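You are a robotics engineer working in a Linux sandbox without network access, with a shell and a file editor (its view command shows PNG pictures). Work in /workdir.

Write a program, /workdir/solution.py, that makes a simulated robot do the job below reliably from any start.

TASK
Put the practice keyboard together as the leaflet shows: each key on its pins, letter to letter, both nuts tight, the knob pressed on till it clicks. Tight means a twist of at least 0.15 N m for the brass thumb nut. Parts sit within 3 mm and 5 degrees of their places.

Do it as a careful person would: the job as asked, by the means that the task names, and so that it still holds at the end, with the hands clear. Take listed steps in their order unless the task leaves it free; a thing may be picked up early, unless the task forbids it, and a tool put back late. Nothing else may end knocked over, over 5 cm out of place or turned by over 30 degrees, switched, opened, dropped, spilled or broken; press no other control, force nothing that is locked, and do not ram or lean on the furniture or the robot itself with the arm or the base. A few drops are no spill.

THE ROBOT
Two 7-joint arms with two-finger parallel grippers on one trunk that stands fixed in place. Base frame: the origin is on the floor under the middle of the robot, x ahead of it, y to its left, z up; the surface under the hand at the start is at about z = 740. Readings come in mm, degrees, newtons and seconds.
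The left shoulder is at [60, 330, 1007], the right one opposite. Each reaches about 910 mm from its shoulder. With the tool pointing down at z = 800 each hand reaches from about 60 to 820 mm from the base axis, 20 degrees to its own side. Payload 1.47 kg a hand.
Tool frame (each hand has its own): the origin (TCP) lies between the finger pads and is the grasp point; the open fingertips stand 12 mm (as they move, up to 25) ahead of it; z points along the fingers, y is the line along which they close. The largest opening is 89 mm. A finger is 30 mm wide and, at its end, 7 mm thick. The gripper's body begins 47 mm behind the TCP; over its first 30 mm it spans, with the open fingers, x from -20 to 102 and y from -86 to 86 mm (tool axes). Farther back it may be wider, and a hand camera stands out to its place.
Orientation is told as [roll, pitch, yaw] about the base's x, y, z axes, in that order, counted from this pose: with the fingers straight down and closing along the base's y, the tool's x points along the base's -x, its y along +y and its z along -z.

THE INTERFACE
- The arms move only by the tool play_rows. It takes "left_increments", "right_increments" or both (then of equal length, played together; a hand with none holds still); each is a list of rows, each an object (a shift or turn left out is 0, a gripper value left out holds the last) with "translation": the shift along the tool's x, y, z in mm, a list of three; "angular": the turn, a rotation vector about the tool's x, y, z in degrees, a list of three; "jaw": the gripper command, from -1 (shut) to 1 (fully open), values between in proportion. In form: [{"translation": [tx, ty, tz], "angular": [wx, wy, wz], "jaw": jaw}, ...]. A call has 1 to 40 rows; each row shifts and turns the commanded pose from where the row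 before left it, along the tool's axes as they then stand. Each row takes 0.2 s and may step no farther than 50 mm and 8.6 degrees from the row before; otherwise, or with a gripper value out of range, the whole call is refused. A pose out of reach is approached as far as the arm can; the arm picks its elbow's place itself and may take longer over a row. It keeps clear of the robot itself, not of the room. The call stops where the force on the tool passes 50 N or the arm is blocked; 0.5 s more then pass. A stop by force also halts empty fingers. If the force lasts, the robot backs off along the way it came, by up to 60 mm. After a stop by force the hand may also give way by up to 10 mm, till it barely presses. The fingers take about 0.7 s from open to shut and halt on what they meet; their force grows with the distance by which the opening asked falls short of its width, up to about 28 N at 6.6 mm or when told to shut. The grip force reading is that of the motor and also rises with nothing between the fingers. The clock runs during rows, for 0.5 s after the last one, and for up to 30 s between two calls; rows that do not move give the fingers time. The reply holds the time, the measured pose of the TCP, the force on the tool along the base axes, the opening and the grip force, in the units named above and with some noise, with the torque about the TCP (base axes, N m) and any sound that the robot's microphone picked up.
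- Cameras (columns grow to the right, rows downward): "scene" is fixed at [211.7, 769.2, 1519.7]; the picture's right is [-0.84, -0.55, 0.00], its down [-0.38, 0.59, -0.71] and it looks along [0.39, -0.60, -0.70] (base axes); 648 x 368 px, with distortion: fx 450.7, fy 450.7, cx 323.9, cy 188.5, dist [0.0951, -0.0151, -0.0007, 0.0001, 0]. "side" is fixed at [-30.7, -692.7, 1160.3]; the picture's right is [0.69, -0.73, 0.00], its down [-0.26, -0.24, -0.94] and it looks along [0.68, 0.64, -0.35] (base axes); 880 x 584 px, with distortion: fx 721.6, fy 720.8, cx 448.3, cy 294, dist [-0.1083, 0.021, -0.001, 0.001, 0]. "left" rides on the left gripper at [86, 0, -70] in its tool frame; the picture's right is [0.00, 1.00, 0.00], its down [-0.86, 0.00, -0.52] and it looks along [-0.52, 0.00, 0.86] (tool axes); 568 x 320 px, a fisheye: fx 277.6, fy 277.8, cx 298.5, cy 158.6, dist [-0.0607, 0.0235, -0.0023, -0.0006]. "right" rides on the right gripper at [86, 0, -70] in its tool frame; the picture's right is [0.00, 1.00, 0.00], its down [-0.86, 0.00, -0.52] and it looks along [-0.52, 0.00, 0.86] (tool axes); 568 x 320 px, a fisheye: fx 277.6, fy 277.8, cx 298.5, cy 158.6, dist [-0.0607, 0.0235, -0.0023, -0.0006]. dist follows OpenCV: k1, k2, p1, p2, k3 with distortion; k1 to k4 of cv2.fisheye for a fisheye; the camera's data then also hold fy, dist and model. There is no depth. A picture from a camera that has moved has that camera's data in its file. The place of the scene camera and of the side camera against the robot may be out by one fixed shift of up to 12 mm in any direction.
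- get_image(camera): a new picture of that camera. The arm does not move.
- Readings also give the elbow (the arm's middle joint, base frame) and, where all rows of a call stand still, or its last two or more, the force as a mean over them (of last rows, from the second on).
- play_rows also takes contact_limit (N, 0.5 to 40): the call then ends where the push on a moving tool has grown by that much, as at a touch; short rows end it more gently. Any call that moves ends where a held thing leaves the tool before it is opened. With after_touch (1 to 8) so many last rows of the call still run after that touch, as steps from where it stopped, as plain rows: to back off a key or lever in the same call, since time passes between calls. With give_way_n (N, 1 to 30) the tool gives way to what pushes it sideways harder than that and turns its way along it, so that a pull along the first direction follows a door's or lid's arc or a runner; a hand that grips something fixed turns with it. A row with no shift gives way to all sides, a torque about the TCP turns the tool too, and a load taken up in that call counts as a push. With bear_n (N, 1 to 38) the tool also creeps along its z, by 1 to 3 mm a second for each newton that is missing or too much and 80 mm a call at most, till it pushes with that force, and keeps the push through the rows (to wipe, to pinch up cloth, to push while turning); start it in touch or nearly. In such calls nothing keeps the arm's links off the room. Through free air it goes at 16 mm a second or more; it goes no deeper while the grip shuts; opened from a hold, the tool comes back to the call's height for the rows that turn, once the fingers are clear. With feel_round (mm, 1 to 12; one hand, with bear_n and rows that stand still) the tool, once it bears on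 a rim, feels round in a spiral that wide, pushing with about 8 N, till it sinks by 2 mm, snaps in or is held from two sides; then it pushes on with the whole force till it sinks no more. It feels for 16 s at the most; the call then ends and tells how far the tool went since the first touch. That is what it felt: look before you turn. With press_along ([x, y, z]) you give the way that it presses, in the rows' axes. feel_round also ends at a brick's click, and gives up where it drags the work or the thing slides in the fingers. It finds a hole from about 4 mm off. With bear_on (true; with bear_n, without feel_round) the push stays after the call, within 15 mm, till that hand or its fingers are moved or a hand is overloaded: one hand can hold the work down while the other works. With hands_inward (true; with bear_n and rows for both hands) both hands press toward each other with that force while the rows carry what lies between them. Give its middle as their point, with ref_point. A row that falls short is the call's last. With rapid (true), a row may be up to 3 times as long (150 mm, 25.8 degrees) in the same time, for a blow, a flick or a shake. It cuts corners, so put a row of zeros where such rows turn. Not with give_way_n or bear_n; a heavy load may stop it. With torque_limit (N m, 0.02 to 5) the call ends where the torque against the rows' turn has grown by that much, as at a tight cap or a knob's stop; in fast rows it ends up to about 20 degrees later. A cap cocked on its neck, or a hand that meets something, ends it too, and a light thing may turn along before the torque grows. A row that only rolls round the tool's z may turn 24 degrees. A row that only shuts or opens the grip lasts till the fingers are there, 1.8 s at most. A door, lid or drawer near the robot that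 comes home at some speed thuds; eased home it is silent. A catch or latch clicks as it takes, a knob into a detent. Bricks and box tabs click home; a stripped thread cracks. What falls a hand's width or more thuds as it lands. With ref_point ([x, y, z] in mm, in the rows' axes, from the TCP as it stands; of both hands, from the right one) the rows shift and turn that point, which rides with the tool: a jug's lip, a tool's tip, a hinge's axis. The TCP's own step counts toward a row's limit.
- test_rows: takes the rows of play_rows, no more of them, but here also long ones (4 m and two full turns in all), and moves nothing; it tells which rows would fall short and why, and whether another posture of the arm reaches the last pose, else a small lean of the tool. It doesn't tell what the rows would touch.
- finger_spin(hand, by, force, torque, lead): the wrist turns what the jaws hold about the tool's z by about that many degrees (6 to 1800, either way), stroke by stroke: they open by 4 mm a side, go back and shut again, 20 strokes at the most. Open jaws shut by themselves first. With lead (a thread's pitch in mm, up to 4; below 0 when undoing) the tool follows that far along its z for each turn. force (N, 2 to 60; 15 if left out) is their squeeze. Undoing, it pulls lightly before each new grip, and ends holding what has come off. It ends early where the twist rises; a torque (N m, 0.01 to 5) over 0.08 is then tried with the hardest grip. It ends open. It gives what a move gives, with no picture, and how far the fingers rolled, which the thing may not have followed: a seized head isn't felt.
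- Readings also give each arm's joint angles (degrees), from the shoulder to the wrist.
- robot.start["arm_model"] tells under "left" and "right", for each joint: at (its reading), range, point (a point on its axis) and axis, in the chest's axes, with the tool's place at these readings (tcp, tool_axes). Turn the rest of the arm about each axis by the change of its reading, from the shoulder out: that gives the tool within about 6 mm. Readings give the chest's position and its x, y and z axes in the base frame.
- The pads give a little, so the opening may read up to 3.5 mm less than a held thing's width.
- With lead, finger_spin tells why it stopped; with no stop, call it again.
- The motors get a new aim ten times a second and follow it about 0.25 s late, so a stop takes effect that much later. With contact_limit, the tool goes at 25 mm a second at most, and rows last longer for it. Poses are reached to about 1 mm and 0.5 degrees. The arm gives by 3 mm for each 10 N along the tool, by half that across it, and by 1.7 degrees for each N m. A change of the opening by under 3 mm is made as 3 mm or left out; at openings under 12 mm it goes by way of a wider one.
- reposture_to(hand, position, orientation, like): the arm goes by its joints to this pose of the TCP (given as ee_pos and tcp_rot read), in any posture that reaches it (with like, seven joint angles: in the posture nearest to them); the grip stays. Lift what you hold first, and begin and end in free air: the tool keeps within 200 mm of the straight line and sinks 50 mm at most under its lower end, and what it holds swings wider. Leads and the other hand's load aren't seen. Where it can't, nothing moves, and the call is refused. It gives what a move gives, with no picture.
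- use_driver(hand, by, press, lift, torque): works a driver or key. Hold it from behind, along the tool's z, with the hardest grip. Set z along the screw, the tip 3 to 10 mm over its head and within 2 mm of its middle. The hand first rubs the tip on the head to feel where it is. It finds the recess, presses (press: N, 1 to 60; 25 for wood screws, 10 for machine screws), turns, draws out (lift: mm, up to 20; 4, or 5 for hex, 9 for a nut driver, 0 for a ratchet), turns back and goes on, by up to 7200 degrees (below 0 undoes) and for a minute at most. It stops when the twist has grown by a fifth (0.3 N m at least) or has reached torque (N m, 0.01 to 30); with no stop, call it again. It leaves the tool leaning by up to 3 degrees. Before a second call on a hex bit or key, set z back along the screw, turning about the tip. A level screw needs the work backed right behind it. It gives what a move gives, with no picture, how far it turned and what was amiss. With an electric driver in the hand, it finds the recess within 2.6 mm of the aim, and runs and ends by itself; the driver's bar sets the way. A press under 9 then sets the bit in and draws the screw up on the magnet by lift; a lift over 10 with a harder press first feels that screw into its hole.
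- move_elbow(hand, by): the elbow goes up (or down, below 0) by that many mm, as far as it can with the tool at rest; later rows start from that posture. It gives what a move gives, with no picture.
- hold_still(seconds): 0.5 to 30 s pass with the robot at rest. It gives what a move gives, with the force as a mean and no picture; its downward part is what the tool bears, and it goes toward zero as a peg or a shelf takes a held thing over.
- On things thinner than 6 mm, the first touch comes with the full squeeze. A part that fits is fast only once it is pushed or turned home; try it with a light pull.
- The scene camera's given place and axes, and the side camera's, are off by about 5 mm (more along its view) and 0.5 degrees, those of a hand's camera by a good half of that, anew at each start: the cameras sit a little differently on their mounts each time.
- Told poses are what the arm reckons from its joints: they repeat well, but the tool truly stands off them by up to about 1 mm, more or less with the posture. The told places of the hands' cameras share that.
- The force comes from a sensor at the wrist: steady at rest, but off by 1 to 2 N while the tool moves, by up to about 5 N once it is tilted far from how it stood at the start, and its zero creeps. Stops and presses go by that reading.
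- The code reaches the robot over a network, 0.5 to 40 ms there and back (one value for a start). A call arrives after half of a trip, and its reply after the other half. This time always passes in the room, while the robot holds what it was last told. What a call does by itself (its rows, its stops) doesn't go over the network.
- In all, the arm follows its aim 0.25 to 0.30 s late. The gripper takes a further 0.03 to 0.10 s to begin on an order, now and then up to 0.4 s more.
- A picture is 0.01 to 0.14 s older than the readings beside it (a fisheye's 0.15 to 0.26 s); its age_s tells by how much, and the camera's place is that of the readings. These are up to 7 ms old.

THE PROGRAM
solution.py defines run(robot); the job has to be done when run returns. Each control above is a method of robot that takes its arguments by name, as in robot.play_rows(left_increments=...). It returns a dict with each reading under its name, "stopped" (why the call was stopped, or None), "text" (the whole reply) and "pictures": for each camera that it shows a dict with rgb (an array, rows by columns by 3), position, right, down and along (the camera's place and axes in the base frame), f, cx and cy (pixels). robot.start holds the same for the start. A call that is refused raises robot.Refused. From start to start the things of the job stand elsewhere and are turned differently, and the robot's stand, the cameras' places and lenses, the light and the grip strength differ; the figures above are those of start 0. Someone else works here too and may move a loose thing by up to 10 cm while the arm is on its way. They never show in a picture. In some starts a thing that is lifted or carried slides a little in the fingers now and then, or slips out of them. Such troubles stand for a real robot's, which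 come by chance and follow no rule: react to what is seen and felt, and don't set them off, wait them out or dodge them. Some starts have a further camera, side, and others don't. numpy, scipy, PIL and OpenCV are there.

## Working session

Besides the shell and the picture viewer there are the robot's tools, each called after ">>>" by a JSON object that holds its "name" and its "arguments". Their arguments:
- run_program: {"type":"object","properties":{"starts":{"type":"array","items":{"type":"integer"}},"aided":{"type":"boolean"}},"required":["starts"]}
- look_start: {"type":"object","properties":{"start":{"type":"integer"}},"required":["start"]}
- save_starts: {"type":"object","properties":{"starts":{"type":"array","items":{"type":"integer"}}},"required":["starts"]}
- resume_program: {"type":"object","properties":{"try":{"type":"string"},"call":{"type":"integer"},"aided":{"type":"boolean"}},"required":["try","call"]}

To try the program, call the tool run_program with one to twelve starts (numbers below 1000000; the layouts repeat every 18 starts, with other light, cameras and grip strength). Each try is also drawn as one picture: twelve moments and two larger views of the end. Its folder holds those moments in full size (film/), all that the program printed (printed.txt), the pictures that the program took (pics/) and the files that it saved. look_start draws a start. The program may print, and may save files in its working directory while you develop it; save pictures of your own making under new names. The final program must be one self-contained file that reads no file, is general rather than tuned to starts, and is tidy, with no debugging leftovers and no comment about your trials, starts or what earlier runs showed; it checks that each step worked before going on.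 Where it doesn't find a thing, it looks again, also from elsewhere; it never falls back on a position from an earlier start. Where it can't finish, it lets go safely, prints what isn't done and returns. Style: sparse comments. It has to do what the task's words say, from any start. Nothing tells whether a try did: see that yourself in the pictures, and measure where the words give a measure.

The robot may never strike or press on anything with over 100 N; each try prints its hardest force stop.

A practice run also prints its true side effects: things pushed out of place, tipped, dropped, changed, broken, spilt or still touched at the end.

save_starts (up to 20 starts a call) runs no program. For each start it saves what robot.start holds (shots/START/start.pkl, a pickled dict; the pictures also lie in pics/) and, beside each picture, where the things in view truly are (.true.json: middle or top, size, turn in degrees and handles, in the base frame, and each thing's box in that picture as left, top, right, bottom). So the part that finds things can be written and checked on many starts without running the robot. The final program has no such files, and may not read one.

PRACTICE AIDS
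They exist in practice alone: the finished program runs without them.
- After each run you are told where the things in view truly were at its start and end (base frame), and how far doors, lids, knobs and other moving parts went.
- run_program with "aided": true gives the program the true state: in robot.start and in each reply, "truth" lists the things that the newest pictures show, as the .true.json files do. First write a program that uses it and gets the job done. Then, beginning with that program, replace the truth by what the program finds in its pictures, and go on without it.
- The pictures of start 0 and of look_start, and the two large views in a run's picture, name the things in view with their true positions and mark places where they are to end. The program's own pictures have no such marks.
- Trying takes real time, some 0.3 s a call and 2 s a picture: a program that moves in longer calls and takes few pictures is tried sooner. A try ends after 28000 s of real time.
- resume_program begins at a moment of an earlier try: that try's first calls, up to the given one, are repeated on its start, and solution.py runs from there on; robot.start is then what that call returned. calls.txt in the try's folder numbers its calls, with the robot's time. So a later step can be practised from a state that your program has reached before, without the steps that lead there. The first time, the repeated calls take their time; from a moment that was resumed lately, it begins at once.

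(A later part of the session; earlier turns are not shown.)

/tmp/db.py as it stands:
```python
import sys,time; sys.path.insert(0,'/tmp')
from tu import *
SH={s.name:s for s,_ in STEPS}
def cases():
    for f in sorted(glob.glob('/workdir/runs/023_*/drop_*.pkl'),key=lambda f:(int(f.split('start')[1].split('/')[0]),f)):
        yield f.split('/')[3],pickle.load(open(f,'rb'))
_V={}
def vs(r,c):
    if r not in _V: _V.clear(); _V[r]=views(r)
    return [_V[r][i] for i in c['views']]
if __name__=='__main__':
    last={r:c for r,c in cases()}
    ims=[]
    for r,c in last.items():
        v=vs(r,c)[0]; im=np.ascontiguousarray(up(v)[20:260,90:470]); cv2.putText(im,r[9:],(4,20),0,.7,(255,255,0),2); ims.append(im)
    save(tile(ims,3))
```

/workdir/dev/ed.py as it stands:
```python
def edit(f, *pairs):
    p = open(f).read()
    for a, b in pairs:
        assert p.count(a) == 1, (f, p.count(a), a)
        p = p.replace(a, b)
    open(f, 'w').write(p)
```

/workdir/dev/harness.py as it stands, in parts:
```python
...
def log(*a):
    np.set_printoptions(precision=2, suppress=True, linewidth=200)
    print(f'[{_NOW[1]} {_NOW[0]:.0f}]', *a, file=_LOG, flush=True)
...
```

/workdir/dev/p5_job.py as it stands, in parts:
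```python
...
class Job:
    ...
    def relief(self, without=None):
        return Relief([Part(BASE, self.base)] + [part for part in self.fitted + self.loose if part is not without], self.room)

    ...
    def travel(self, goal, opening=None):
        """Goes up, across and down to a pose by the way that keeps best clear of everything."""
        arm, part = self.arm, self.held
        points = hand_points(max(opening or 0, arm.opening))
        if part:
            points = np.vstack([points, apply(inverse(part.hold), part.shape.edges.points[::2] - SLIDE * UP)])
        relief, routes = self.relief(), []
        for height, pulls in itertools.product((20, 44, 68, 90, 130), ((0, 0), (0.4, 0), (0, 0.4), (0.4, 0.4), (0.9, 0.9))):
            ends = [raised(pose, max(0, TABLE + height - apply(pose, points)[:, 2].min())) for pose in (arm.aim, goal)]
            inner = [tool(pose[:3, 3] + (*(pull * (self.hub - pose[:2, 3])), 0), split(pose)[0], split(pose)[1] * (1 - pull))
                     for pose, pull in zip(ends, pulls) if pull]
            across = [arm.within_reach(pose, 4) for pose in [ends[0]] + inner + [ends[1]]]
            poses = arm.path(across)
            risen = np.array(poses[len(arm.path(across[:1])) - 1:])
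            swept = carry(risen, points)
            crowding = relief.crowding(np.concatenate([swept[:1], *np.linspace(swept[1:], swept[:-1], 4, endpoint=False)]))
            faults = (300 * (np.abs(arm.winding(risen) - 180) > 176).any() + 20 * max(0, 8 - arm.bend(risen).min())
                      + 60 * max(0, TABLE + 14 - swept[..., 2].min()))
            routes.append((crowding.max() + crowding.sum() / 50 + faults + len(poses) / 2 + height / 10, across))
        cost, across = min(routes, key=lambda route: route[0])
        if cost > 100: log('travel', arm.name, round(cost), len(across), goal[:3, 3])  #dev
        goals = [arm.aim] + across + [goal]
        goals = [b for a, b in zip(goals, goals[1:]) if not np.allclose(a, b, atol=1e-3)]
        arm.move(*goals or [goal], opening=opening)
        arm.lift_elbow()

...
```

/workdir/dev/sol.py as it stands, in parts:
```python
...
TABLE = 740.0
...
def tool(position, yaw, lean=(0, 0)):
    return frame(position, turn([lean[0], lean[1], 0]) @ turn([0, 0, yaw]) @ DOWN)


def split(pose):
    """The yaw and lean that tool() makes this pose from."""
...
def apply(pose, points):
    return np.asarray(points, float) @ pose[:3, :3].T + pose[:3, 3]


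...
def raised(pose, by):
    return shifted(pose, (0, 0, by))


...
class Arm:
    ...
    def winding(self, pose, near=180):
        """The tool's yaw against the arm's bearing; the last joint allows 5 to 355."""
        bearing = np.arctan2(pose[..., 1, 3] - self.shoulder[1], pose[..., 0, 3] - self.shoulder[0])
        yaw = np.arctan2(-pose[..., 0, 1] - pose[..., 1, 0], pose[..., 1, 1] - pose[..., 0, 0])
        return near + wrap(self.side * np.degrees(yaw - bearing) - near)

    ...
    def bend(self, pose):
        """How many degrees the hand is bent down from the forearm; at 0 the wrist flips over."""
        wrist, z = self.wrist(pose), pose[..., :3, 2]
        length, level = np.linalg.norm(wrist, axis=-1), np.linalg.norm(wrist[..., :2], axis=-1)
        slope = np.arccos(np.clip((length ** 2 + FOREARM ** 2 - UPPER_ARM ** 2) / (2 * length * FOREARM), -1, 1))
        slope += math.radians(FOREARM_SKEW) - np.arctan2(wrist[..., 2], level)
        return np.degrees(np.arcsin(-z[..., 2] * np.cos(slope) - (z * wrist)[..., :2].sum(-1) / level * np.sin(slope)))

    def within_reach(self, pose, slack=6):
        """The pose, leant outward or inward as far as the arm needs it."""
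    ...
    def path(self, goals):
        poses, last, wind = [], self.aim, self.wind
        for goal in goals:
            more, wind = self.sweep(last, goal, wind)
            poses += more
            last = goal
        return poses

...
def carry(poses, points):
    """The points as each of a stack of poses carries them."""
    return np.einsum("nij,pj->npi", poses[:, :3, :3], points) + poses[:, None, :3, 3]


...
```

```bash
cd /workdir/dev; sed -n 500,790p p5_job.py; cat harness.py
```

```text
            if grip.cost < 150 * (1 + attempt):
                part.pose = pose
                self.take(part, grip)
                return seat
            self.fetch(part, seats, attempt)
        raise Trouble(f"the {shape.name} could not be brought within reach")

    def fit(self, shape):
        """Fits one part of this shape."""
        for _ in range(4):
            ways = [part.shape for part in self.loose if part.shape.upright is shape]
            if ways and shape not in ways:
                self.pick(min(ways, key=lambda way: abs(way.angle)))
                (self.tip_over if is_round(shape) else self.hand_over)()
        seat = self.pick(shape)
        local = inverse(self.base) @ seat
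        place = min(self.free_places(shape), key=lambda place: math.dist(place, local[:3, 3]))
        {PANEL: self.fit_panel, NUT: self.fit_nut, KNOB: self.fit_knob}.get(shape, self.fit_key)(local)
        self.note(shape, place)

    def note(self, shape, place):
        part = Part(shape, self.base @ frame(place))
        part.place = place
        self.fitted.append(part)

    def finish(self, shape, place):
        """Goes on with a part that already stands on its pins or post."""
        hold = fitting_hold(shape)[0]
        options = itertools.product(self.arms, (flat(*place, yaw) for yaw in ((60, 90, 120) if is_round(shape) else (0,))))
        arm, local = min(options, key=lambda option: strain(option[0], self.base @ option[1] @ hold) + 20 * option[0].parked)
        self.use(arm)
        self.travel(raised(self.base @ local @ hold, 45), 40)
        view = arm.look()
        self.sight_base(view)
        self.focus = apply(self.base, place)
        if not is_round(shape):
            self.press_home(shape, local, arm.aim[:3, :3])
        elif max(rated([view], shape, raised(self.base @ local, height)).merit for height in (1, 5)) < 0.45:
            raise Trouble(f"the {shape.name} is not where it was")
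        elif shape is NUT:
            arm.settle(raised(self.base @ local @ hold, 26))
            if arm.touch(raised(arm.aim, -22), 3, 3) > 3:
                arm.follow([raised(arm.aim, 25)])
                raise Trouble("the fingers missed the nut")
            self.tighten(local)
        else:
            self.click_on(local, self.base @ local)
        self.note(shape, place)

    def hover(self, local, offset):
        """Brings the held part near its seat and looks at both; tells the seat's pose."""
        part = self.held
        self.travel(self.base @ shifted(local, offset) @ part.hold)
        view = self.arm.look()
        self.check_grip()
        if part.shape is not BLACK_KEY:
            self.sight_held(view)
        if not self.sight_base(view):
            self.find_base()
            self.travel(self.base @ shifted(local, offset) @ part.hold)
            view = self.arm.look()
        self.focus = apply(self.base, local[:3, 3])
        return self.base @ local

    def descend(self, goal, height):
        """Comes straight down to a pose from this height; tells how far above it something was in the way."""
        arm = self.arm
        arm.settle(raised(goal, height))
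        stopped = arm.touch(raised(arm.aim, goal[2, 3] - arm.pose[2, 3]), 3, 2)
        log('down', round(arm.pose[2, 3] - goal[2, 3], 1), difference(goal, arm.pose), arm.load)  #dev
        self.check_grip()
        return arm.pose[2, 3] - goal[2, 3] if stopped else 0.0

    def lower(self, seat, height, enough, tries, drop=None):
        """Lowers the held part to a pose, or by a drop below any earlier stop; it follows a sideways push or tries offsets."""
        arm, calm = self.arm, self.arm.load
        for x, y, yaw in tries:
            goal = seat @ flat(x, y, 0, yaw) @ self.held.hold
            for _ in range(3):
                left = self.descend(goal, height)
                if left < enough:
                    return
                if drop:
                    enough = max(enough, left - drop)
                load, height = arm.load - calm, left + 3
                arm.follow([raised(arm.aim, 3)])
                push = np.linalg.norm(load[:2])
                if push < 1.5:
                    break
                goal = frame(goal[:3, 3] + (*(0.7 * load[:2] / push), 0), turn([0, 0, np.clip(load[5], -0.3, 0.3)]) @ goal[:3, :3])
        raise Trouble(f"the {self.held.shape.name} did not go down")

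    def press(self, top, force):
        """Pushes on a point from above with the shut fingers; tells how far above it they stopped."""
        arm = self.arm
        goal = frame(top + tip_length(0) * UP, arm.aim[:3, :3])
        arm.move(raised(goal, 18 if force > 3 else 32), opening=0)
        arm.touch(raised(goal, -2), 3, 2)
        if force > 3:
            arm.touch(raised(arm.aim, -force / 2), force, 1)
        log('pressed', force, arm.clicked, difference(goal, arm.pose), arm.load)  #dev
        height = arm.pose[2, 3] - goal[2, 3]
        arm.move(raised(goal, max(height, 0) + 18))
        return height

    def seen_in_place(self, shape, local, pose=None):
        """Looks, from a second side if need be, whether a part sits on its seat."""
        arm = self.arm
        arm.move(raised(arm.aim, 20))
        for yaw in (0, 35):
            if pose is None or yaw:
                pose = arm.eye_on(apply(self.base @ local, shape.middle * (1, 1, 0)), 230 if shape is PANEL else 190, yaw * arm.side)
            self.travel(pose, 80)
            view = arm.look()
            self.sight_base(view)
            if self.sits(view, shape, self.base @ local):
                return True
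            log('NOT SEATED')  #dev
        return False

    def confirm(self, shape, local, pose):
        """Checks a part that was let go over its pins."""
        axes = self.arm.aim[:3, :3]
        if not self.seen_in_place(shape, local, pose):
            self.press_home(shape, local, axes)

    def press_home(self, shape, local, axes):
        """Presses lightly on a part that may have stuck on its pins."""
        for spot in {BLACK_KEY: [(0, 10, 27)], PANEL: box((0, -90, 90), (0,), (12,))}.get(shape, [(0, -46, KEY_TOP)]):
            self.travel(frame(apply(self.base @ local, spot) + 70 * UP, axes))
            height = self.press(apply(self.base @ local, spot), 3)
        if height > 1.5 or not self.seen_in_place(shape, local):
            raise Trouble(f"the {shape.name} is not on its pins")

    def fit_key(self, local):
        shape = self.held.shape
        if shape is BLACK_KEY:
            self.lower(raised(self.hover(local, (0, -26, 32)), -0.5), 26, 7, KEY_TRIES)
            self.let_go(7)
            self.confirm(shape, local, shifted(self.arm.aim, (-30, 0, 50)))
        else:
            self.lower(raised(self.hover(local, (0, 0, 36)), 8.5), 26, 4, KEY_TRIES)
            self.let_go(7)
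            self.confirm(shape, local, raised(self.arm.aim, 50))

    def fit_panel(self, local):
        seat = self.hover(local, (0, -30, 34))
        self.arm.move(raised(seat, 34) @ self.held.hold)
        self.lower(raised(seat, 8), 21, 4, PANEL_TRIES)
        self.let_go(10)
        self.confirm(PANEL, local, self.arm.eye_on(apply(self.base, (0, 10, DECK_Z)), 230, 0, 5))

    def fit_nut(self, local):
        """Turns the nut on its stud under a light push till a light pull shows that the thread has taken."""
        arm, height = self.arm, 17
        seat = self.hover(local, (0, 0, 27))
        seat = seat @ flat(0, 0, 0, max(0, 150 - arm.wind) * (arm.side > 0))
        for offset in ROUND_TRIES:
            goal = shifted(seat, offset) @ self.held.hold
            height = self.descend(goal, height) + 5
            arm.bear([{"angular": [0, 0, 15]}] * 8, 4)
            log('borne', arm.pose[2, 3] - goal[2, 3], arm.load)  #dev
            arm.follow([raised(arm.aim, 1.5)])
            if arm.touch(raised(arm.aim, 7), 4.5, 1.2):
                log('caught', arm.pose[2, 3] - goal[2, 3], arm.load)  #dev
                self.held, slide = None, arm.pose[2, 3] - goal[2, 3] - 5
                if slide > 2:
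                    arm.grip(32)
                    arm.touch(raised(arm.aim, -slide), 3, 2)
                return self.tighten(local)
            log('free', arm.pose[2, 3] - goal[2, 3], arm.load)  #dev
        raise Trouble("the nut did not take its thread")

    def tighten(self, local):
        arm = self.arm
        goal = self.base @ local @ fitting_hold(NUT)[0]  #dev
        for _ in range(4):
            stopped = arm.call("finger_spin", hand=arm.name, by=1800, force=15, torque=TWIST, lead=0.8)
            arm.resync()
            log('spun', difference(goal, arm.pose), arm.opening, stopped, arm.reply['text'].partition('fingers rolled')[2].split()[:4])  #dev
            if stopped:
                break
        arm.grip(36)
        if not (self.seen_in_place(NUT, local) and "rose to the torque" in (stopped or "")):
            raise Trouble("the nut did not come tight")

    def fit_knob(self, local):
        arm = self.arm
        seat = self.hover(local, (0, 0, 28))
        arm.clicked = False
        goal = seat @ self.held.hold
        left = self.descend(goal, 17)
        if left > 6.4:
            arm.follow([raised(arm.aim, 7)])
            top = self.descend(goal @ frame((0, 6, 0)), left + 7)
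            arm.follow([raised(arm.aim, 3)])
            self.lower(seat, top + 3, top - 1.4, ROUND_TRIES, 1.4)
        arm.touch(raised(arm.aim, -8), 10, 1.5)
        log('pushed', arm.clicked, difference(seat @ self.held.hold, arm.pose), arm.load)  #dev
        self.let_go(10)
        arm.move(raised(arm.aim, 30))
        self.click_on(local, seat)

    def click_on(self, local, seat):
        arm = self.arm
        for force in (20, 32, 40):
            if not arm.clicked:
                self.press(apply(seat, (0, 0, KNOB.high[2])), force)
        if not (self.seen_in_place(KNOB, local) and arm.clicked):
            raise Trouble("the knob did not click on")

    # -- the whole

    def free_hand(self):
        arm = self.arm
        if not self.other(arm).parked:
            self.dismiss(self.other(arm))
        arm.rest()
        arm.resync()
        if self.held and self.holding() and not arm.touch(raised(arm.aim, 20 * (arm.aim[2, 3] < TABLE + 120) + 1), 6, 2):
            arm.unflip()
            arm.unwind()
            return self.put_aside()
        if self.held:
            self.held, self.focus = None, arm.pose[:3, 3]
            arm.grip(arm.opening + 10)
        arm.touch(raised(arm.aim, max(1, TABLE + 120 - arm.aim[2, 3])), 8, 5)
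        arm.rest()
        arm.resync()
        arm.unflip()
        arm.unwind()

    def begin(self):
        for _ in range(2):
            try:
                return self.set_up()
            except Trouble:
                self.free_hand()
        self.set_up()

    def assemble(self):
        for shape, _ in STEPS:
            if skipped(self, shape): continue  #dev
            setbacks, recovered = 0, True
            while self.free_places(shape):
                try:
                    if _NOW[0] > LIMIT: return  #dev
                    if recovered:
                        self.fit(shape)
                    else:
                        self.free_hand()
                        self.search(shape)
                        recovered = True
                    checkpoint(self)  #dev
                except Trouble as trouble:
                    log('TROUBLE', trouble, self.arm.pose[:3, 3])  #dev
                    checkpoint(self)  #dev
                    setbacks, recovered = setbacks + 1, False
                    if setbacks > 8:
                        raise

    def withdraw(self):
        """Lays down what is held and takes both hands clear."""
        for _ in range(3):
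            with contextlib.suppress(Trouble):
                if self.held or self.arm.pose[2, 3] < TABLE + 100:
                    self.free_hand()
                for arm in sorted(self.arms, key=lambda arm: arm is not self.arm):
                    self.park(arm)
                return


def run(robot):
    job = Job(robot)
    try:
        if not restore(job):  #dev
            job.begin()
        checkpoint(job)  #dev
        job.assemble()
    except Trouble as trouble:
        print("Stopped:", trouble)
    job.withdraw()
    left = [f"{count} x {shape.name}" for shape, count in job.stock().items() if count]
    print("Not fitted: " + ", ".join(left) if left else "The keyboard is together.")


# ---------------------------------------------------------------- development harness
import pickle as _pk, time as _tm
_LOG = open('log.txt', 'w')
_VIEWS = []
_NOW = [0.0, 0]
def log(*a):
    np.set_printoptions(precision=2, suppress=True, linewidth=200)
    print(f'[{_NOW[1]} {_NOW[0]:.0f}]', *a, file=_LOG, flush=True)
class _Spy:
    def __init__(s, r):
        s._r = r; s.start = r.start; s.Refused = r.Refused; s._calls = open('mycalls.txt', 'w')
    def __getattr__(s, name):
        f = getattr(s._r, name)
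        def call(**k):
            r = f(**k)
            _NOW[1] += 1; _NOW[0] = r.get('time', _NOW[0])
            h = k.get('hand') or ('left' if 'left_increments' in k else 'right' if 'right_increments' in k else None)
            opts = {a: (len(b) if a.endswith('increments') else b) for a, b in k.items()}
            extra = ' | '.join(l for l in r['text'].split('\n') if not l.startswith(('time', 'left_', 'right_', 'chest', 'left joints', 'right joints')))
            rd = ' '.join(str(r.get(h + '_' + q)) for q in ('ee_pos', 'tcp_rot', 'ft_force', 'moment', 'gripper_width', 'finger_force', 'joint angles', 'elbow')) if h and name != 'test_rows' else ''
            print(_NOW[1], _NOW[0], name, opts, rd, extra, file=s._calls, flush=True)
            return r
        return call
def dump(v, name='survey.pkl'):
    d = dict(vars(v)); d['rgb'] = cv2.imencode('.png', v.rgb.astype(np.uint8))[1]; d['call'] = _NOW[1]
    d = {k: x for k, x in d.items() if k not in ('masks', 'classes', 'cold')}
    with open(name, 'ab') as f: _pk.dump(d, f)
_look = Arm.look
def _look2(self):
    v = _look(self)
    dump(v, 'views.pkl')
    _VIEWS.append(1); v.number = len(_VIEWS) - 1
    log('view', v.number, self.name)
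    return v
Arm.look = _look2
SHAPES = {s.name: s for s in WHITE_KEYS + [BLACK_KEY, PANEL, NUT, KNOB, BASE]}
RESUME = None
LIMIT, SKIP = 1e9, ()
def skipped(job, shape): return shape.name in SKIP
def checkpoint(job):
    part = lambda p: {k: (v.name if k == 'shape' else v) for k, v in vars(p).items() if k != 'views'}
    d = {k: v for k, v in vars(job).items() if k not in ('arms', 'loose', 'fitted', 'views', 'arm', 'held')}
    d['which'] = job.arms.index(job.arm)
    d['parts'] = [[part(p) for p in l] for l in (job.loose, job.fitted, [job.held] if job.held else [])]
    d['armstate'] = [{k: v for k, v in vars(a).items() if k not in ('robot', 'reply')} for a in job.arms]
    import gzip
    _pk.dump(d, gzip.open(f'state_{_NOW[1]}.pkl', 'wb')); log('checkpoint', _NOW[1])
def restore(job):
    if not RESUME: return False
    import gzip
    d = _pk.load(gzip.open(f'/workdir/runs/{RESUME[0]}/state_{RESUME[1]}.pkl', 'rb')); _NOW[1] = RESUME[1]
    for a, st in zip(job.arms, d.pop('armstate')): vars(a).update(st)
    held = []
    for l, ps in zip((job.loose, job.fitted, held), d.pop('parts')):
        for st in ps:
            p = Part(SHAPES[st.pop('shape')], st['pose']); vars(p).update(st); l.append(p)
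    job.arm = job.arms[d.pop('which')]; job.held = held[0] if held else None
    vars(job).update(d)
    return True
_run = run
def run(robot):
    t = _tm.time()
    try:
        _run(_Spy(robot))
    finally:
        log('real', _tm.time() - t, 'cpu', _tm.process_time())
```

```bash
cd /workdir/dev; cat p4_plan.py
```

```text
# ---------------------------------------------------------------- room to move

STUDS, STUD_Z, SHAFT, SHAFT_Z = ((-137.6, 64.0), (134.3, 64.0)), 60.0, (-112.5, 3.8), 52.0
BASE = Shape("base", [slab(BASE_X, BASE_Y, (0, DECK_Z))]
             + [slab((x - 3, x + 3), (y - 3, y + 3), (DECK_Z, STUD_Z)) for x, y in (*STUDS, SHAFT)])
WALLS = Shape("walls", [slab(xs, (WELL_Y[0], BASE_Y[1]), (0, DECK_Z)) for xs in ((BASE_X[0], WELL_X[0]), (WELL_X[1], BASE_X[1]))]
              + [slab(WELL_X, (WELL_Y[1], BASE_Y[1]), (0, DECK_Z))])
PINS = ([(LOW_C_X + index * PITCH, WHITE_PIN_Y) for index in range(8)] + [(SLOT_X[slot], BLACK_PIN_Y) for slot in BLACK_SLOTS]
        + [(x, REAR_PIN_Y) for x in SLOT_X])
KEYBED = Shape("base", [slab(BASE_X, BASE_Y, (0, FELT_Z)), *WALLS.pieces, *BASE.pieces[1:]]
               + [slab((x - 1.5, x + 1.5), (y - 1.5, y + 1.5), (FELT_Z, PIN_Z)) for x, y in PINS])


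def disc(radius):
    return cv2.getStructuringElement(cv2.MORPH_ELLIPSE, (2 * round(radius / Chart.step) + 1,) * 2)


def finger_points(opening, tip):
    half = opening / 2
    one = np.vstack([box(np.linspace(-15, 15, 5), (half, half + 7), (tip,)),
                     box((-12, 0, 12), (half + 12,), (tip - 18,)), box((-15, 0, 15), (half + 18,), (tip - 40,)),
                     box((-15, 15), (half + 30, half + 42), (tip - 60,))])
    return np.vstack([one, one * (1, -1, 1)])


BODY_POINTS = np.vstack([box((-20, 20), np.linspace(-45, 45, 7), (-47,)),
                         box(np.linspace(38, 102, 5), (-30, -15, 0, 15, 30), (-47,)), box((102,), (-30, 0, 30), (-77,)),
                         circle((0, 0, -120), 55)[::2], circle((0, 0, -220), 55)[::2]])


def hand_points(opening, tip=None):
    return np.vstack([finger_points(opening, tip or tip_length(opening)), BODY_POINTS])


def heights_of(parts):
    heights = np.zeros(Chart.size, np.float32)
    for part in parts:
        for piece in part.shape.pieces:
            corners = apply(part.pose, np.vstack(piece))
            hull = cv2.convexHull(np.round(Chart.cells(corners)[:, ::-1]).astype(np.int32))
            heights = np.maximum(heights, cv2.fillConvexPoly(0 * heights, hull, float(corners[:, 2].max() - TABLE)))
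    return heights


def room_on(bare, cover, parts):
    """For each cell, how far it lies from all that was seen to be neither table top nor a part; below 0 inside."""
    known = cv2.morphologyEx(bare.astype(np.uint8), cv2.MORPH_OPEN, disc(6)) | cv2.dilate(
        (heights_of(parts) > 0).astype(np.uint8), disc(4))
    count, labels = cv2.connectedComponents(known)
    known = labels == 1 + np.argmax(np.bincount(labels.ravel(), minlength=2)[1:])
    other = cv2.morphologyEx((~known & (cover > 0.01)).astype(np.uint8), cv2.MORPH_OPEN, disc(20))
    return Chart.step * (cv2.distanceTransform(1 - other, cv2.DIST_L2, 3) - cv2.distanceTransform(other, cv2.DIST_L2, 3))


class Relief:
    """Tells how near a set of points comes to the parts on the table and to whatever else stands there."""
    CLASH = 1000

    def __init__(self, parts, room):
        heights = heights_of(parts)
        self.layers = [(cv2.dilate(heights, disc(margin)), over, cost)
                       for margin, over, cost in ((2, 2, self.CLASH), (4, 4, 60), (8, 6, 30), (18, 12, 12))]
        self.room = room

    def highest(self, points):
        return TABLE + self.layers[2][0][Chart.index(points)]

    def crowding(self, points):
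        cells, z = Chart.index(points), points[..., 2] - TABLE
        cost = (np.maximum(30 - (self.room[cells] + np.clip(0.3 * z, 0, 20) * (z < 140) + 999 * (z > 320)).min(-1), 0) / 3) ** 2
        for heights, over, price in self.layers:
            top = heights[cells]
            cost = cost + price * ((top > 0) & (z < top + over)).any(-1)
        return cost


# ---------------------------------------------------------------- finding a part that has fallen on the keyboard

STRIPE = Shape("stripe", [slab((-110, 110), (-4, 4), (8, 12))])


def colour_of(shape):
    return GOLD if is_round(shape) else DARK if shape.upright is BLACK_KEY else BLUE if shape.upright in (PANEL, KEYBED) else PALE


def evidence(view, kind, known, room):
    """For each pixel: 1 where nothing known accounts for this colour, below 0 where it has another."""
    classes, wood = classify(view)
    soft = cv2.GaussianBlur(view.rgb, (0, 0), 0.8)
    light, tint = soft.max(-1), hue_of(soft) @ (-1, 0, 1)
    table_light, table_tint = (np.average(image, weights=wood + 1e-6) for image in (light, tint))
    dark = ramp(light / table_light, 0.5, 0.33) * ramp(tint - table_tint, 0.15, 0.3) * ramp(tint, 0.62, 0.48)
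    # The blue panel is told from the blue base by its stripe.
    share = {PALE: classes[..., PALE], DARK: dark, GOLD: view.warm, BLUE: 1 - classes[..., BLUE]}[kind]
    fresh = np.ones(share.shape, np.uint8)
    for part in known + [Part(STRIPE, part.pose) for part in known if part.shape is PANEL]:
        for corners in map(np.vstack, part.shape.pieces * (colour_of(part.shape) == kind != BLUE)):
            pixels = view.pixels(apply(part.pose, (corners[:, None] + corners).reshape(-1, 3) / 2))
            cv2.fillConvexPoly(fresh, cv2.convexHull(np.round(pixels).astype(np.int32)), 0)
    beyond = np.round(view.pixels(np.insert(Chart.corner + Chart.step * np.argwhere(room < 6), 2, TABLE, 1))).astype(int)[:, ::-1]
    fresh[tuple(beyond.clip(0, np.subtract(fresh.shape, 1)).T)] = 0
    fresh = cv2.erode(fresh, np.ones((5, 5), np.uint8))
    return np.where(view.clear(), share * fresh - 0.7 * (1 - share), np.nan).astype(np.float32)


@functools.cache
def probes(shape):
    """Points just under a part's top, clear of its dot, and points just beside that top."""
    depth = lambda points: -np.min([(points @ faces[:, :3].T + faces[:, 3]).max(1) for faces in shape.faces], 0)
    points = np.random.default_rng(0).uniform(shape.low, shape.high, (20000, 3))
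    top = points[(depth(points) > 0.3) & (depth(points + 2 * UP) < 0)]
    beside = (top[:, None] + circle((0, 0, 0), 6, 4)).reshape(-1, 3)
    dot = (np.hypot(top[:, 0], top[:, 1] - KEY_DOT_Y) < 9.5) & (shape in WHITE_KEYS)
    return top[~dot], beside[depth(beside) < -2.5]


def resting(heights, shape, places):
    """The poses in which a part would come to rest at these places: x, y, yaw, and more height and tilt."""
    poses = np.tile(np.eye(4), (len(places), 1, 1))
    poses[:, :3, :3] = Rotation.from_euler("z", places[:, 2:3], degrees=True).as_matrix()
    poses[:, :2, 3] = places[:, :2]
    axis, half = int(shape is not PANEL), shape.high - shape.middle
    points = (half * box(*(np.linspace(-1, 1, 25) if i == axis else (-0.6, 0.6) for i in (0, 1)), (0,))).astype(np.float32)
    ground = heights[Chart.index(carry(poses, points))]
    slopes = np.float32([0] if is_round(shape) else np.linspace(-0.5, 0.5, 21))
    lifts = np.array([(ground - slope * points[:, axis]).max(1) + 2 * abs(slope) for slope in slopes])
    tilts = np.arcsin(slopes[lifts.argmin(0)]) + np.radians(places[:, 4])
    poses[:, :3, :3] = poses[:, :3, :3] @ Rotation.from_rotvec(tilts[:, None] * np.cross(np.eye(3)[axis], UP)).as_matrix()
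    poses[:, 2, 3] = TABLE + lifts.min(0) + places[:, 3] + shape.middle[2]
    return poses @ frame(-shape.middle)


def find_stray(views, shape, base, known, room):
    """The pose on or against the keyboard or its panel in which a part best accounts for its colour in the views."""
    known = [Part(KEYBED, base), *known]
    heights, images = heights_of(known), [evidence(view, colour_of(shape), known, room) for view in views]
    random, overhang = np.random.default_rng(0), 0 if is_round(shape) else 0.3 * np.ptp(shape.corners[:, 1])
    away = cv2.dilate(heights_of([part for part in known if colour_of(part.shape) == BLUE]), disc(overhang)) == 0

    def shown(points):
        return np.array([cv2.remap(image, view.pixels(points).astype(np.float32), None, cv2.INTER_LINEAR, borderValue=np.nan)
                         for view, image in zip(views, images)])

    def best(way, places, count):
        poses = resting(heights, way, places)
        top, beside = (shown(carry(poses, points[:count])) for points in probes(STRIPE if way is PANEL else way))
        merits = (np.nansum(top, 0) / np.maximum(np.isfinite(top).sum(0), 2)).mean(1)
        merits -= 1.3 * np.fmax(np.fmin.reduce(beside), 0).mean(1)
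        merits -= 0.0005 * (places[:, 3:] ** 2).sum(1) + 0.0015 * np.minimum(places[:, 3], 0) ** 2
        merits -= away[Chart.index(places)]
        order = np.argsort(-merits)[:40]
        return places[order], Part(way, poses[order[0]], merits[order[0]])

    def scattered(yaw, lift):
        places = random.uniform(-1, 1, (30000, 5)) * (1, 1, yaw, lift, 0) + (*Chart.corner, yaw_of(base), 0, 0)
        places[:, :2] += Chart.step * random.choice(np.argwhere(~away), len(places))
        return places

    rough = np.vstack([best(shape, scattered(yaw, lift), 16)[0] for yaw in (180, 180, 180, 40, 10) for lift in (0, 14)])
    found = []
    for way in ways_of(shape):
        places = np.vstack([rough, rough + (0, 0, 180, 0, 0)])
        for spread in (5, 4, 3, 2, 1.5, 1):
            places, part = best(way, random.normal(np.resize(places, (1600, 5)), spread * np.array([1, 1, 0.6, 0.4, 0.4])), 120)
        found.append(part)
    log('strays', *[f'{p.shape.angle}:{p.merit:.2f}' for p in found], apply(inverse(base), max(found, key=merit_of).centre))  #dev
    return max(found, key=merit_of)


# ---------------------------------------------------------------- choosing grips

TIP_FROM, TIP_TO = 50, -25


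class Grip:
    """How a hand takes a part: the tool's pose in the part's frame before and after the fingers shut."""

    def __init__(self, arm, before, after, width, opening, cost):
        self.arm, self.before, self.after, self.width, self.opening, self.cost = arm, before, after, width, opening, cost


def twins(shape, pose):
    """The poses in which the part looks and fits the same."""
    return [pose @ flat(0, 0, 0, yaw) for yaw in range(0, 360, 15 if spins(shape) else 180 if shape is PANEL else 360)]


def span(key, y):
    """The middle and the width of a key between fingers at this place along it."""
    xs = key.edges.points[np.abs(key.edges.points[:, 1] - y) < 15, 0]
    return (xs.min() + xs.max()) / 2, np.ptp(xs)


def turning_hold(shape):
    """Like fitting_hold for a tumbled part: a round one is to be tipped over, a key handed to the other hand."""
    if is_round(shape):
        width, lean = np.ptp(shape.corners[:, 1]), math.radians(TIP_FROM)
        inset = (shape.middle[2] - 2 - 4 * math.cos(lean)) / math.sin(lean)
        return tool(shape.middle, 0, (0, TIP_FROM)) @ frame((15 - inset, 0, 4 - tip_length(width))), width
    y = 62 if shape.upright is BLACK_KEY else 15
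    x, width = span(shape, y)
    return tool((x, y, 2.5 + tip_length(width)), 90), width


def waiting_pose(side):
    return tool((460, 200 * side, 900), 180)


def offering_pose(shape, side):
    """How the hand of this side holds out a tumbled part, its top toward the other hand."""
    taker = tool((460, 0, 900), 180, (side * abs(shape.angle) / 2, 0))
    return taker @ inverse(shape.roll @ fitting_hold(shape.upright)[0])


def fitting_hold(shape):
    """The tool's pose in the part's frame for fitting it, and the width between the fingers."""
    if shape.angle:
        return turning_hold(shape)
    if shape in WHITE_KEYS:
        place, depth, yaw, width = (0, -44), 8, 90, 22.5
    elif shape is BLACK_KEY:
        place, depth, yaw, width = (0, 14), 13, 90, 11.5
    elif shape is PANEL:
        place, depth, yaw, width = (40, 0), 9.5, 0, 50
    else:
        place, depth, yaw, width = (0, 0), 12, 0, shape.high[0] - shape.low[0]
    return tool((*place, shape.high[2] - depth + tip_length(width)), yaw), width


def handles(shape):
    """Where a part can be taken just to carry it: x, y, the fingers' yaw, the width, the cost."""
    if is_round(shape):
        return [(0, 0, yaw, np.ptp(shape.corners[:, 1]), 0) for yaw in range(0, 360, 360 if spins(shape) else 180)]
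    if shape is PANEL:
        return [(x, 0, 0, 50, (x / 10) ** 2) for x in range(-120, 121, 20)]
    places = [(y, *span(shape, y)) for y in ((-14, 5, 25, 42, 64) if shape.upright is BLACK_KEY else (-64, -46, -4, 20, 44, 64))]
    return [(x, y, yaw, width, abs(y - shape.middle[1]) / 6) for y, x, width in places for yaw in (90, -90)]


def strain(arm, poses, spare=9):
    """How hard these poses are on the arm; a hand may lean steeply only in the middle of the table."""
    slack, bend, wind = arm.slack(poses), arm.bend(poses), 180 - np.abs(arm.winding(poses) - 180)
    across, aside = -arm.side * poses[..., 1, 3], np.abs(poses[..., 1, 3] - WRIST_LENGTH * poses[..., 1, 2])
    slack = np.minimum(slack, FOLDED + 7 - slack)
    cost = np.maximum(25 - slack, 0) + 3 * np.maximum(16 - wind, 0) + 3 * np.maximum(22 - bend, 0) + np.maximum(across - 120, 0) / 2
    steep = (poses[..., 2, 2] > -0.7) & ((wind < 80) | (aside > 280))
    return np.where((slack < 7) | (bend < 10) | (wind < spare) | (across > 190) | steep, Relief.CLASH, cost + 200 * arm.shuns(poses))


def turning(arm, poses, others):
    return np.abs(arm.winding(poses) - arm.winding(others))


def fitting_costs(arm, shape, poses, seats, relief):
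    """For a part at each pose: what it costs this arm to fit it, with which opening and on which seat."""
    hold, width = fitting_hold(shape)
    takes, puts = poses @ hold, np.array(seats) @ hold
    crowding = np.array([relief.crowding(carry(takes, hand_points(width + gap, tip_length(width)))) + price
                         for gap, price in ((16, 0), (8, 15))])
    ways = (strain(arm, puts, 5) + turning(arm, takes[:, None], puts[None]) / 20
            + np.linalg.norm(takes[:, None, :2, 3] - puts[:, :2, 3], axis=-1) / 30)
    return strain(arm, takes) + 20 * arm.parked + crowding.min(0) + ways.min(1), width + np.array([16, 8])[crowding.argmin(0)], ways.argmin(1)


def plan_fitting(arms, part, seats, relief):
    """The best way to take a part and fit it in one go: the grip, the part's pose for it and the seat."""
    poses, plans = np.array(twins(part.shape, part.pose)), []
    hold, width = fitting_hold(part.shape)
    for arm in arms:
        costs, openings, chosen = fitting_costs(arm, part.shape, poses, seats, relief)
        i = costs.argmin()
        plans.append((Grip(arm, hold, hold, width, openings[i], costs[i]), poses[i], seats[chosen[i]]))
    return min(plans, key=lambda plan: plan[0].cost)


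def carrying_grips(arm, part, relief):
    """Ways to take a part with a leaning hand, best first."""
    shape, found = part.shape, []
    skews = (0,) if is_round(shape) else (0, -10, 10, -20, 20) if shape is PANEL else (0, -12, 12, -24, 24, -36, 36)
    rolls = (0,) if is_round(shape) else (0, -3, 3, -6, 6) if shape is PANEL else (0, -5, 5, -10, 10)
    angles = np.array(list(itertools.product(skews, range(-36, 37, 4), rolls)), float)
    leans = Rotation.from_euler("YX", angles[:, 1:], degrees=True).as_matrix() @ DOWN
    itself = Relief([part], np.full(Chart.size, 99.0))
    for twin in twins(shape, np.eye(4)):
        for x, y, yaw, width, price in handles(shape):
            tip = tip_length(width)
            lift = 2.5 - (leans @ finger_points(width + 12, tip)[:10].T)[:, 2].min(1).clip(
                None, (leans @ (finger_points(width + 12, tip)[:10] * (1, -1, 1)).T)[:, 2].min(1))
            before, after = (np.tile(np.eye(4), (len(angles), 1, 1)) for _ in range(2))
            for poses, turns in ((before, yaw + angles[:, 0]), (after, yaw + 0 * angles[:, 0])):
                poses[:, :3, :3] = Rotation.from_euler("z", turns[:, None], degrees=True).as_matrix() @ leans
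                poses[:, :3, 3] = (x, y, 0) - poses[:, :3, 2] * (tip - 7)
                poses[:, 2, 3] = lift
                poses[:] = twin @ poses
            takes = part.pose @ before
            cost = strain(arm, takes) + price + np.abs(angles) @ (1.5, 1.0, 6.0)
            for skew in skews:
                chosen = np.nonzero((angles[:, 0] == skew) & (cost < Relief.CLASH))[0]
                if not len(chosen):
                    continue
                opening = width / math.cos(math.radians(skew)) + 30 * math.tan(math.radians(abs(skew))) + 12
                body, hand = carry(takes[chosen], BODY_POINTS), carry(takes[chosen], hand_points(opening, tip))
                swung = np.array([part.pose @ twin @ flat(x, y, 0, skew * share) @ frame((-x, -y, 0)) for share in (0.5, 1)])
                total = (cost[chosen] + relief.crowding(hand) + itself.crowding(body)
                         + Relief.CLASH * ((body[..., 2].min(1) < TABLE + 8) | (hand[..., 2].min(1) < TABLE - 3))
                         + (relief.crowding(carry(swung, shape.edges.points)).max() if skew else 0))
                i = chosen[total.argmin()]
                found.append(Grip(arm, before[i], after[i], width, opening, total.min()))
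    return sorted(found, key=lambda grip: grip.cost)


def plan_staging(arms, part, grip, seats, relief):
    """Where to lay down a part held like this so that it can be fitted from there: the cost and the pose."""
    shape = part.shape
    x, y, yaw = (grid.ravel() for grid in np.mgrid[290:720:24, -360:600:24, 0:360:30])
    spots = np.tile(np.eye(4), (len(x), 1, 1))
    spots[:, :3, :3] = Rotation.from_euler("z", yaw[:, None], degrees=True).as_matrix()
    spots[:, :3, 3] = np.stack([x, y, TABLE + 0 * x], 1)
    puts, take = spots @ grip.after, part.pose @ grip.before
    cost = (strain(grip.arm, puts) + turning(grip.arm, puts, take) / 15
            + np.linalg.norm(puts[:, :2, 3] - take[:2, 3], axis=1) / 25 + np.maximum(380 - x, 0) / 4)
    low, high = shape.low - 8, shape.high + 8
    floor = box(*(np.linspace(low[i], high[i], int((high[i] - low[i]) / 15) + 2) for i in (0, 1)), (0,))
    good = np.nonzero(cost < Relief.CLASH)[0]
    cost[good] += 2 * relief.crowding(carry(spots[good], floor))
    good = np.nonzero(cost < Relief.CLASH)[0]
    cost[good] += relief.crowding(carry(puts[good], hand_points(grip.width + 14)))
    flips = twins(shape, np.eye(4))[::6 if is_round(shape) else 1]
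    cost[good] += np.min([fitting_costs(arm, shape, spots[good] @ flip, seats[::len(seats) // 4 + 1], relief)[0]
                          for arm in arms for flip in flips], 0)
    return cost.min(), spots[cost.argmin()]


def plan_fetching(arms, part, seats, relief):
    """The best way to bring a part to where it can be taken for fitting: the grip and the spot."""
    plans = []
    for arm in arms:
        for grip in carrying_grips(arm, part, relief)[:1]:
            cost, spot = plan_staging(arms, part, grip, seats, relief)
            grip.cost += cost
            plans.append((grip, spot))
    return min(plans, key=lambda plan: plan[0].cost, default=(None, None))


def plan_dragging(arms, part, relief):
    """The best way to draw a part into the open with the shut fingertips on its top: the cost, arm, pose and shift."""
    shape, plans = part.shape, []
    y = 54 if shape is BLACK_KEY else -46 if shape.upright in WHITE_KEYS else 0
    top = apply(part.pose, (0, y, KEY_TOP if shape is BLACK_KEY else shape.high[2])) + tip_length(0) * UP
    points = apply(part.pose, shape.edges.points)
    for shift in circle((0, 0, 0), 36):
        way = sum(relief.crowding(points[:, None] + share * shift).mean() for share in (0.15, 0.4, 0.7, 1, 1))
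        for arm, yaw in itertools.product(arms, range(0, 360, 90)):
            start = tool(top, yaw_of(part.pose) + yaw)
            ends = np.array([start, shifted(start, shift)])
            hand = (strain(arm, ends) + relief.crowding(carry(ends, hand_points(0)))).max()
            plans.append((way + hand, arm, start, shift))
    return min(plans, key=lambda plan: plan[0])
```

```bash
cat /tmp/rt.py; cat /tmp/j1.py
```

```text
import sys; sys.path.insert(0,'/tmp')
from db import *
import sol
sol.log=print
def state(r,n=0):
    S=sorted((int(re.findall(r'state_(\d+)',f)[0]),f) for f in glob.glob(f'/workdir/runs/{r}/state_*.pkl'))
    return pickle.load(gzip.open([f for c,f in S if c<=n][-1] if n else S[0][1]))
def job_of(s):
    j=Job.__new__(Job); j.arms=[Arm.__new__(Arm) for _ in range(2)]
    for a,st in zip(j.arms,s['armstate']): vars(a).update(st); a.reply={a.name+'_gripper_width':22.4}
    j.loose,j.fitted=[[Part(SH[p['shape']],p['pose']) for p in l] for l in s['parts'][:2]]
    j.base,j.room,j.held,j.arm=s['base'],s['room'],None,j.arms[s['which']]
    return j
if __name__=='__main__':
  s=state('027_start122',327); j=job_of(s); a=j.arm
  P=lambda p,r:frame(p,Rotation.from_euler('xyz',r,degrees=True).as_matrix()@DOWN)
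  part=[p for p in j.loose if p.shape.name=='B'][0]; j.loose.remove(part); part.hold=inverse(part.pose)@P([779.8,485.5,770.7],[0,-11.8,-12]); j.held=part
  a.aim=P([779.3,485.3,782.6],[0,-11.8,-12]); a.wind=a.winding(a.aim,322); goal=P([697.7,452,786],[0,-12,-90])
  pts=np.vstack([hand_points(22.4),apply(inverse(part.hold),part.shape.edges.points[::2]-6*UP)])
  got=[]; a.move=lambda *g,**k:got.extend(a.path(g)); a.lift_elbow=lambda:None
  j.travel(goal); sw=carry(np.array(got),pts); R=j.room[Chart.index(sw)]
  print(R.min(1).round(),j.relief().crowding(sw).round(),sw[np.arange(len(sw)),R.argmin(1)].round()[::3])
  room=j.room; im=np.dstack([(room<0)*200+(room<15)*50,np.clip(room*2,0,255),np.clip(room*2,0,255)]).astype(np.uint8)
  im[heights_of(j.loose+[Part(BASE,j.base)])>0]=(90,90,90); im[Chart.index(sw.reshape(-1,3))]=(255,255,0)
  cv2.imwrite('/tmp/a.png',im[::-1,::-1,::-1])
import re,glob,sys,numpy as np
rows=[]
for run in sorted(sum((glob.glob(f'/workdir/runs/{a}_start*') for a in sys.argv[1:]),[])):
    J={};last=None;st={'l':0,'r':0};ev=[]
    for l in open(run+'/mycalls.txt'):
        n=int(l.split()[0]); o=re.findall(r'\{.*?\}',l)[0]; g=re.findall(r'\[[^\]]*\]',re.sub(r'\{.*?\}','',l))
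        if len(g)>=6:
            last=eval(g[4]); h='l' if 'left' in o else 'r'; f=abs(last[0])>80
            if f!=st[h]: ev.append(f"{h}{'+' if f else '-'}{n}"+(str([round(x) for x in eval(g[0])]).replace(' ','') if f else '')); st[h]=f
        J[n]=last
    print(run.split('start')[1],*ev)
    for l in open(run+'/log.txt'):
        m=re.match(r'\[(\d+) \d+\] base \[(.*?)\] (\d+) \d+ \d+ ([\d.]+)',l)
        if m and int(m[3])>100 and float(m[4])>.6: rows.append((abs(J[int(m[1])][0]),*np.abs([float(x) for x in m[2].split()])[[0,1,2,5]]))
R=np.array(rows)
for a,b in((0,15),(15,30),(30,60),(60,90),(90,120),(120,180)):
    s=R[(R[:,0]>=a)&(R[:,0]<b)]
    if len(s): print(a,b,len(s),np.median(s[:,1:],0).round(2),s[:,1:].max(0).round(2))
```

```bash
cd /workdir/dev; cat ed.py; cat /tmp/db.py; cat > /tmp/e.py <<'EOF'
from ed import edit
edit('p5_job.py',
('''        relief, routes = self.relief(), []
        for height, pulls in itertools.product((20, 44, 68, 90, 130), ((0, 0), (0.4, 0), (0, 0.4), (0.4, 0.4), (0.9, 0.9))):
            ends = [raised(pose, max(0, TABLE + height - apply(pose, points)[:, 2].min())) for pose in (arm.aim, goal)]
            inner = [tool(pose[:3, 3] + (*(pull * (self.hub - pose[:2, 3])), 0), split(pose)[0], split(pose)[1] * (1 - pull))
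                     for pose, pull in zip(ends, pulls) if pull]
            across = [arm.within_reach(pose, 4) for pose in [ends[0]] + inner + [ends[1]]]
            poses = arm.path(across)
            risen = np.array(poses[len(arm.path(across[:1])) - 1:])
            swept = carry(risen, points)
            crowding = relief.crowding(np.concatenate([swept[:1], *np.linspace(swept[1:], swept[:-1], 4, endpoint=False)]))
            faults = (300 * (np.abs(arm.winding(risen) - 180) > 176).any() + 20 * max(0, 8 - arm.bend(risen).min())
                      + 60 * max(0, TABLE + 14 - swept[..., 2].min()))
            routes.append((crowding.max() + crowding.sum() / 50 + faults + len(poses) / 2 + height / 10, across))
        cost, across = min(routes, key=lambda route: route[0])
        if cost > 100: log('travel', arm.name, round(cost), len(across), goal[:3, 3])  #dev
''','''        relief, routes = self.relief(), []
        for hub in (self.hub, (480, (arm.aim[1, 3] + goal[1, 3]) / 2), arm.aim[:2, 3], goal[:2, 3]):
            routes += routes_to(arm, goal, hub, points, relief)
            cost, across = min(routes, key=lambda route: route[0])
            if cost < 60:
                break
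            if cost > 100: log('travel', arm.name, round(cost), len(across), goal[:3, 3])  #dev
'''))
edit('p4_plan.py',
('''# ---------------------------------------------------------------- finding a part that has fallen on the keyboard
''','''def routes_to(arm, goal, hub, points, relief):
    """Ways to carry these points to a pose, at several heights and drawn toward a hub: the cost and the corners."""
    for height, pulls in itertools.product((20, 44, 68, 90, 130), ((0, 0), (0.4, 0), (0, 0.4), (0.4, 0.4), (0.9, 0.9))):
        ends = [raised(pose, max(0, TABLE + height - apply(pose, points)[:, 2].min())) for pose in (arm.aim, goal)]
        inner = [tool(pose[:3, 3] + (*(pull * (hub - pose[:2, 3])), 0), split(pose)[0], split(pose)[1] * (1 - pull))
                 for pose, pull in zip(ends, pulls) if pull]
        across = [arm.within_reach(pose, 4) for pose in [ends[0]] + inner + [ends[1]]]
        poses = arm.path(across)
        risen = np.array(poses[len(arm.path(across[:1])) - 1:])
        swept = carry(risen, points)
        crowding = relief.crowding(np.concatenate([swept[:1], *np.linspace(swept[1:], swept[:-1], 4, endpoint=False)]))
        faults = (300 * (np.abs(arm.winding(risen) - 180) > 176).any() + 20 * max(0, 8 - arm.bend(risen).min())
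                  + 60 * max(0, TABLE + 14 - swept[..., 2].min()))
        yield crowding.max() + crowding.sum() / 50 + faults + len(poses) / 2 + height / 10, across


# ---------------------------------------------------------------- finding a part that has fallen on the keyboard
'''))
EOF
PYTHONPATH=. python3 /tmp/e.py; python3 /tmp/rt.py
```

```text
def edit(f, *pairs):
    p = open(f).read()
    for a, b in pairs:
        assert p.count(a) == 1, (f, p.count(a), a)
        p = p.replace(a, b)
    open(f, 'w').write(p)
import sys,time; sys.path.insert(0,'/tmp')
from tu import *
SH={s.name:s for s,_ in STEPS}
def cases():
    for f in sorted(glob.glob('/workdir/runs/023_*/drop_*.pkl'),key=lambda f:(int(f.split('start')[1].split('/')[0]),f)):
        yield f.split('/')[3],pickle.load(open(f,'rb'))
_V={}
def vs(r,c):
    if r not in _V: _V.clear(); _V[r]=views(r)
    return [_V[r][i] for i in c['views']]
if __name__=='__main__':
    last={r:c for r,c in cases()}
    ims=[]
    for r,c in last.items():
        v=vs(r,c)[0]; im=np.ascontiguousarray(up(v)[20:260,90:470]); cv2.putText(im,r[9:],(4,20),0,.7,(255,255,0),2); ims.append(im)
    save(tile(ims,3))
travel left 128 2 [697.7 452.  786. ]
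[69. 67. 69. 67. 67. 72. 67. 58. 44. 35. 29. 28. 28. 34. 44. 53. 65. 75. 88. 94. 96. 96.] [0. 0. 0. 0. 0. 0. 0. 0. 0. 0. 0. 0. 0. 0. 0. 0. 0. 0. 0. 0. 0. 0.] [[911. 445. 784.]
 [829. 441. 777.]
 [794. 432. 774.]
 [786. 394. 787.]
 [771. 361. 783.]
 [743. 330. 788.]
 [709. 314. 783.]
 [698. 346. 750.]]
```

```bash
cd /workdir/runs; grep -E "travel" 027_*/log.txt 021_*/log.txt | head -60; python3 /tmp/j1.py 027
```

```text
027_start112/log.txt:[185 251] travel right 252 3 [ 732.94 -344.86  832.91]
027_start112/log.txt:[195 268] travel right 263 3 [529.2  123.47 831.94]
027_start112/log.txt:[306 447] travel left 130 3 [819.37 325.08 824.89]
027_start113/log.txt:[342 493] travel left 323 4 [767.91 395.86 833.58]
027_start113/log.txt:[352 511] travel left 330 4 [530.09 -17.05 830.07]
027_start117/log.txt:[119 169] travel right 191 3 [ 728.54 -363.47  838.53]
027_start117/log.txt:[128 187] travel right 198 3 [562.33  69.46 833.14]
027_start117/log.txt:[133 192] travel right 236 4 [ 749.79 -345.02  937.48]
027_start117/log.txt:[137 203] travel right 107 3 [ 609.79 -345.02  937.48]
027_start117/log.txt:[140 208] travel right 104 3 [ 672.4  -318.08  937.48]
027_start118/log.txt:[50 62] travel right 130 3 [ 597.43 -357.99  838.83]
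027_start118/log.txt:[514 926] travel right 188 4 [ 849.7  -170.86  819.85]
027_start118/log.txt:[524 947] travel right 160 2 [ 580.56 -129.55  787.05]
027_start122/log.txt:[92 120] travel right 143 2 [ 506.58 -306.98  838.84]
027_start122/log.txt:[337 471] travel left 140 2 [698.   451.65 786.25]
027_start122/log.txt:[659 994] travel left 176 4 [744.69  77.1  937.48]
027_start122/log.txt:[687 1046] travel left 161 4 [742.89  74.3  937.48]
027_start122/log.txt:[716 1096] travel left 161 4 [741.89  73.8  937.48]
027_start123/log.txt:[121 185] travel right 440 3 [ 661.7  -381.85  838.63]
027_start123/log.txt:[130 199] travel right 118 3 [562.45  43.02 833.21]
027_start123/log.txt:[403 604] travel left 267 3 [718.75 296.36 833.54]
027_start123/log.txt:[412 620] travel left 276 3 [529.85 -16.04 830.5 ]
021_start100/log.txt:[50 65] travel right 162 3 [ 599.3  -358.11  838.93]
021_start100/log.txt:[463 857] travel right 187 4 [ 849.29 -168.49  820.78]
021_start100/log.txt:[471 874] travel right 152 2 [ 580.7  -130.07  787.1 ]
021_start102/log.txt:[264 484] travel right 455 2 [454.    24.   787.13]
021_start102/log.txt:[340 637] travel left 750 4 [881.76 284.89 937.48]
021_start102/log.txt:[343 644] travel left 731 4 [741.76 284.89 937.48]
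021_start102/log.txt:[346 649] travel left 257 3 [805.71 253.67 937.48]
021_start102/log.txt:[350 656] travel left 257 3 [571.96 492.41 840.68]
021_start102/log.txt:[379 747] travel right 454 2 [454.    -0.   787.13]
021_start104/log.txt:[89 131] travel right 159 2 [ 504.77 -307.7   838.78]
021_start104/log.txt:[310 477] travel left 143 2 [698.   451.73 786.12]
021_start105/log.txt:[116 193] travel right 440 3 [ 663.11 -381.88  838.77]
021_start105/log.txt:[123 205] travel right 118 3 [561.61  43.36 834.7 ]
021_start105/log.txt:[387 648] travel left 291 3 [719.13 296.52 833.17]
021_start105/log.txt:[394 661] travel left 298 3 [529.29 -15.49 831.2 ]
021_start108/log.txt:[430 816] travel right 161 4 [462.41  -7.64 788.08]
021_start109/log.txt:[152 232] travel left 214 3 [780.6   81.8  821.97]
021_start109/log.txt:[159 244] travel left 214 3 [ 571.67 -123.28  790.26]
021_start110/log.txt:[291 481] travel right 208 4 [719.51 -85.19 832.97]
021_start110/log.txt:[483 945] travel right 338 3 [ 755.67 -121.44  828.87]
021_start110/log.txt:[490 961] travel right 108 2 [599.26 -96.73 785.08]
112 r+36[509,95,876] r-39 r+95[394,-52,838] r-104 r+117[403,142,839] r-126
113 r+36[503,94,884] r-39 r+95[422,40,840] r-104 r+117[441,115,841] r-118 l+445[555,-121,828]
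114 r+73[448,-148,840] r-78
115 l+228[342,442,851] l-230
116 r+552[564,-180,847]
117
118 r+36[506,97,875] r-39 r+70[420,-29,838] r-79 l+250[463,394,873] l-285 l+531[578,-119,824] l-612
119 l+2[506,90,938] l-12 r+37[502,94,878] r-40 r+430[515,-154,843] r-447
120 l+170[562,-122,841] l-388
121 l+11[334,88,938] l-14 r+37[501,41,881] r-40
122 l+812[601,-72,828]
123 r+37[505,93,878] r-40 l+488[460,-120,831]
0 15 177 [0.16 0.16 0.28 0.03] [1.68 1.93 1.09 0.94]
15 30 100 [0.22 0.19 0.18 0.03] [6.51 1.65 0.84 0.82]
30 60 73 [0.13 0.18 0.13 0.02] [1.26 1.95 0.44 0.88]
120 180 26 [0.18 0.22 1.58 0.03] [2.71 2.21 4.96 1.01]
```

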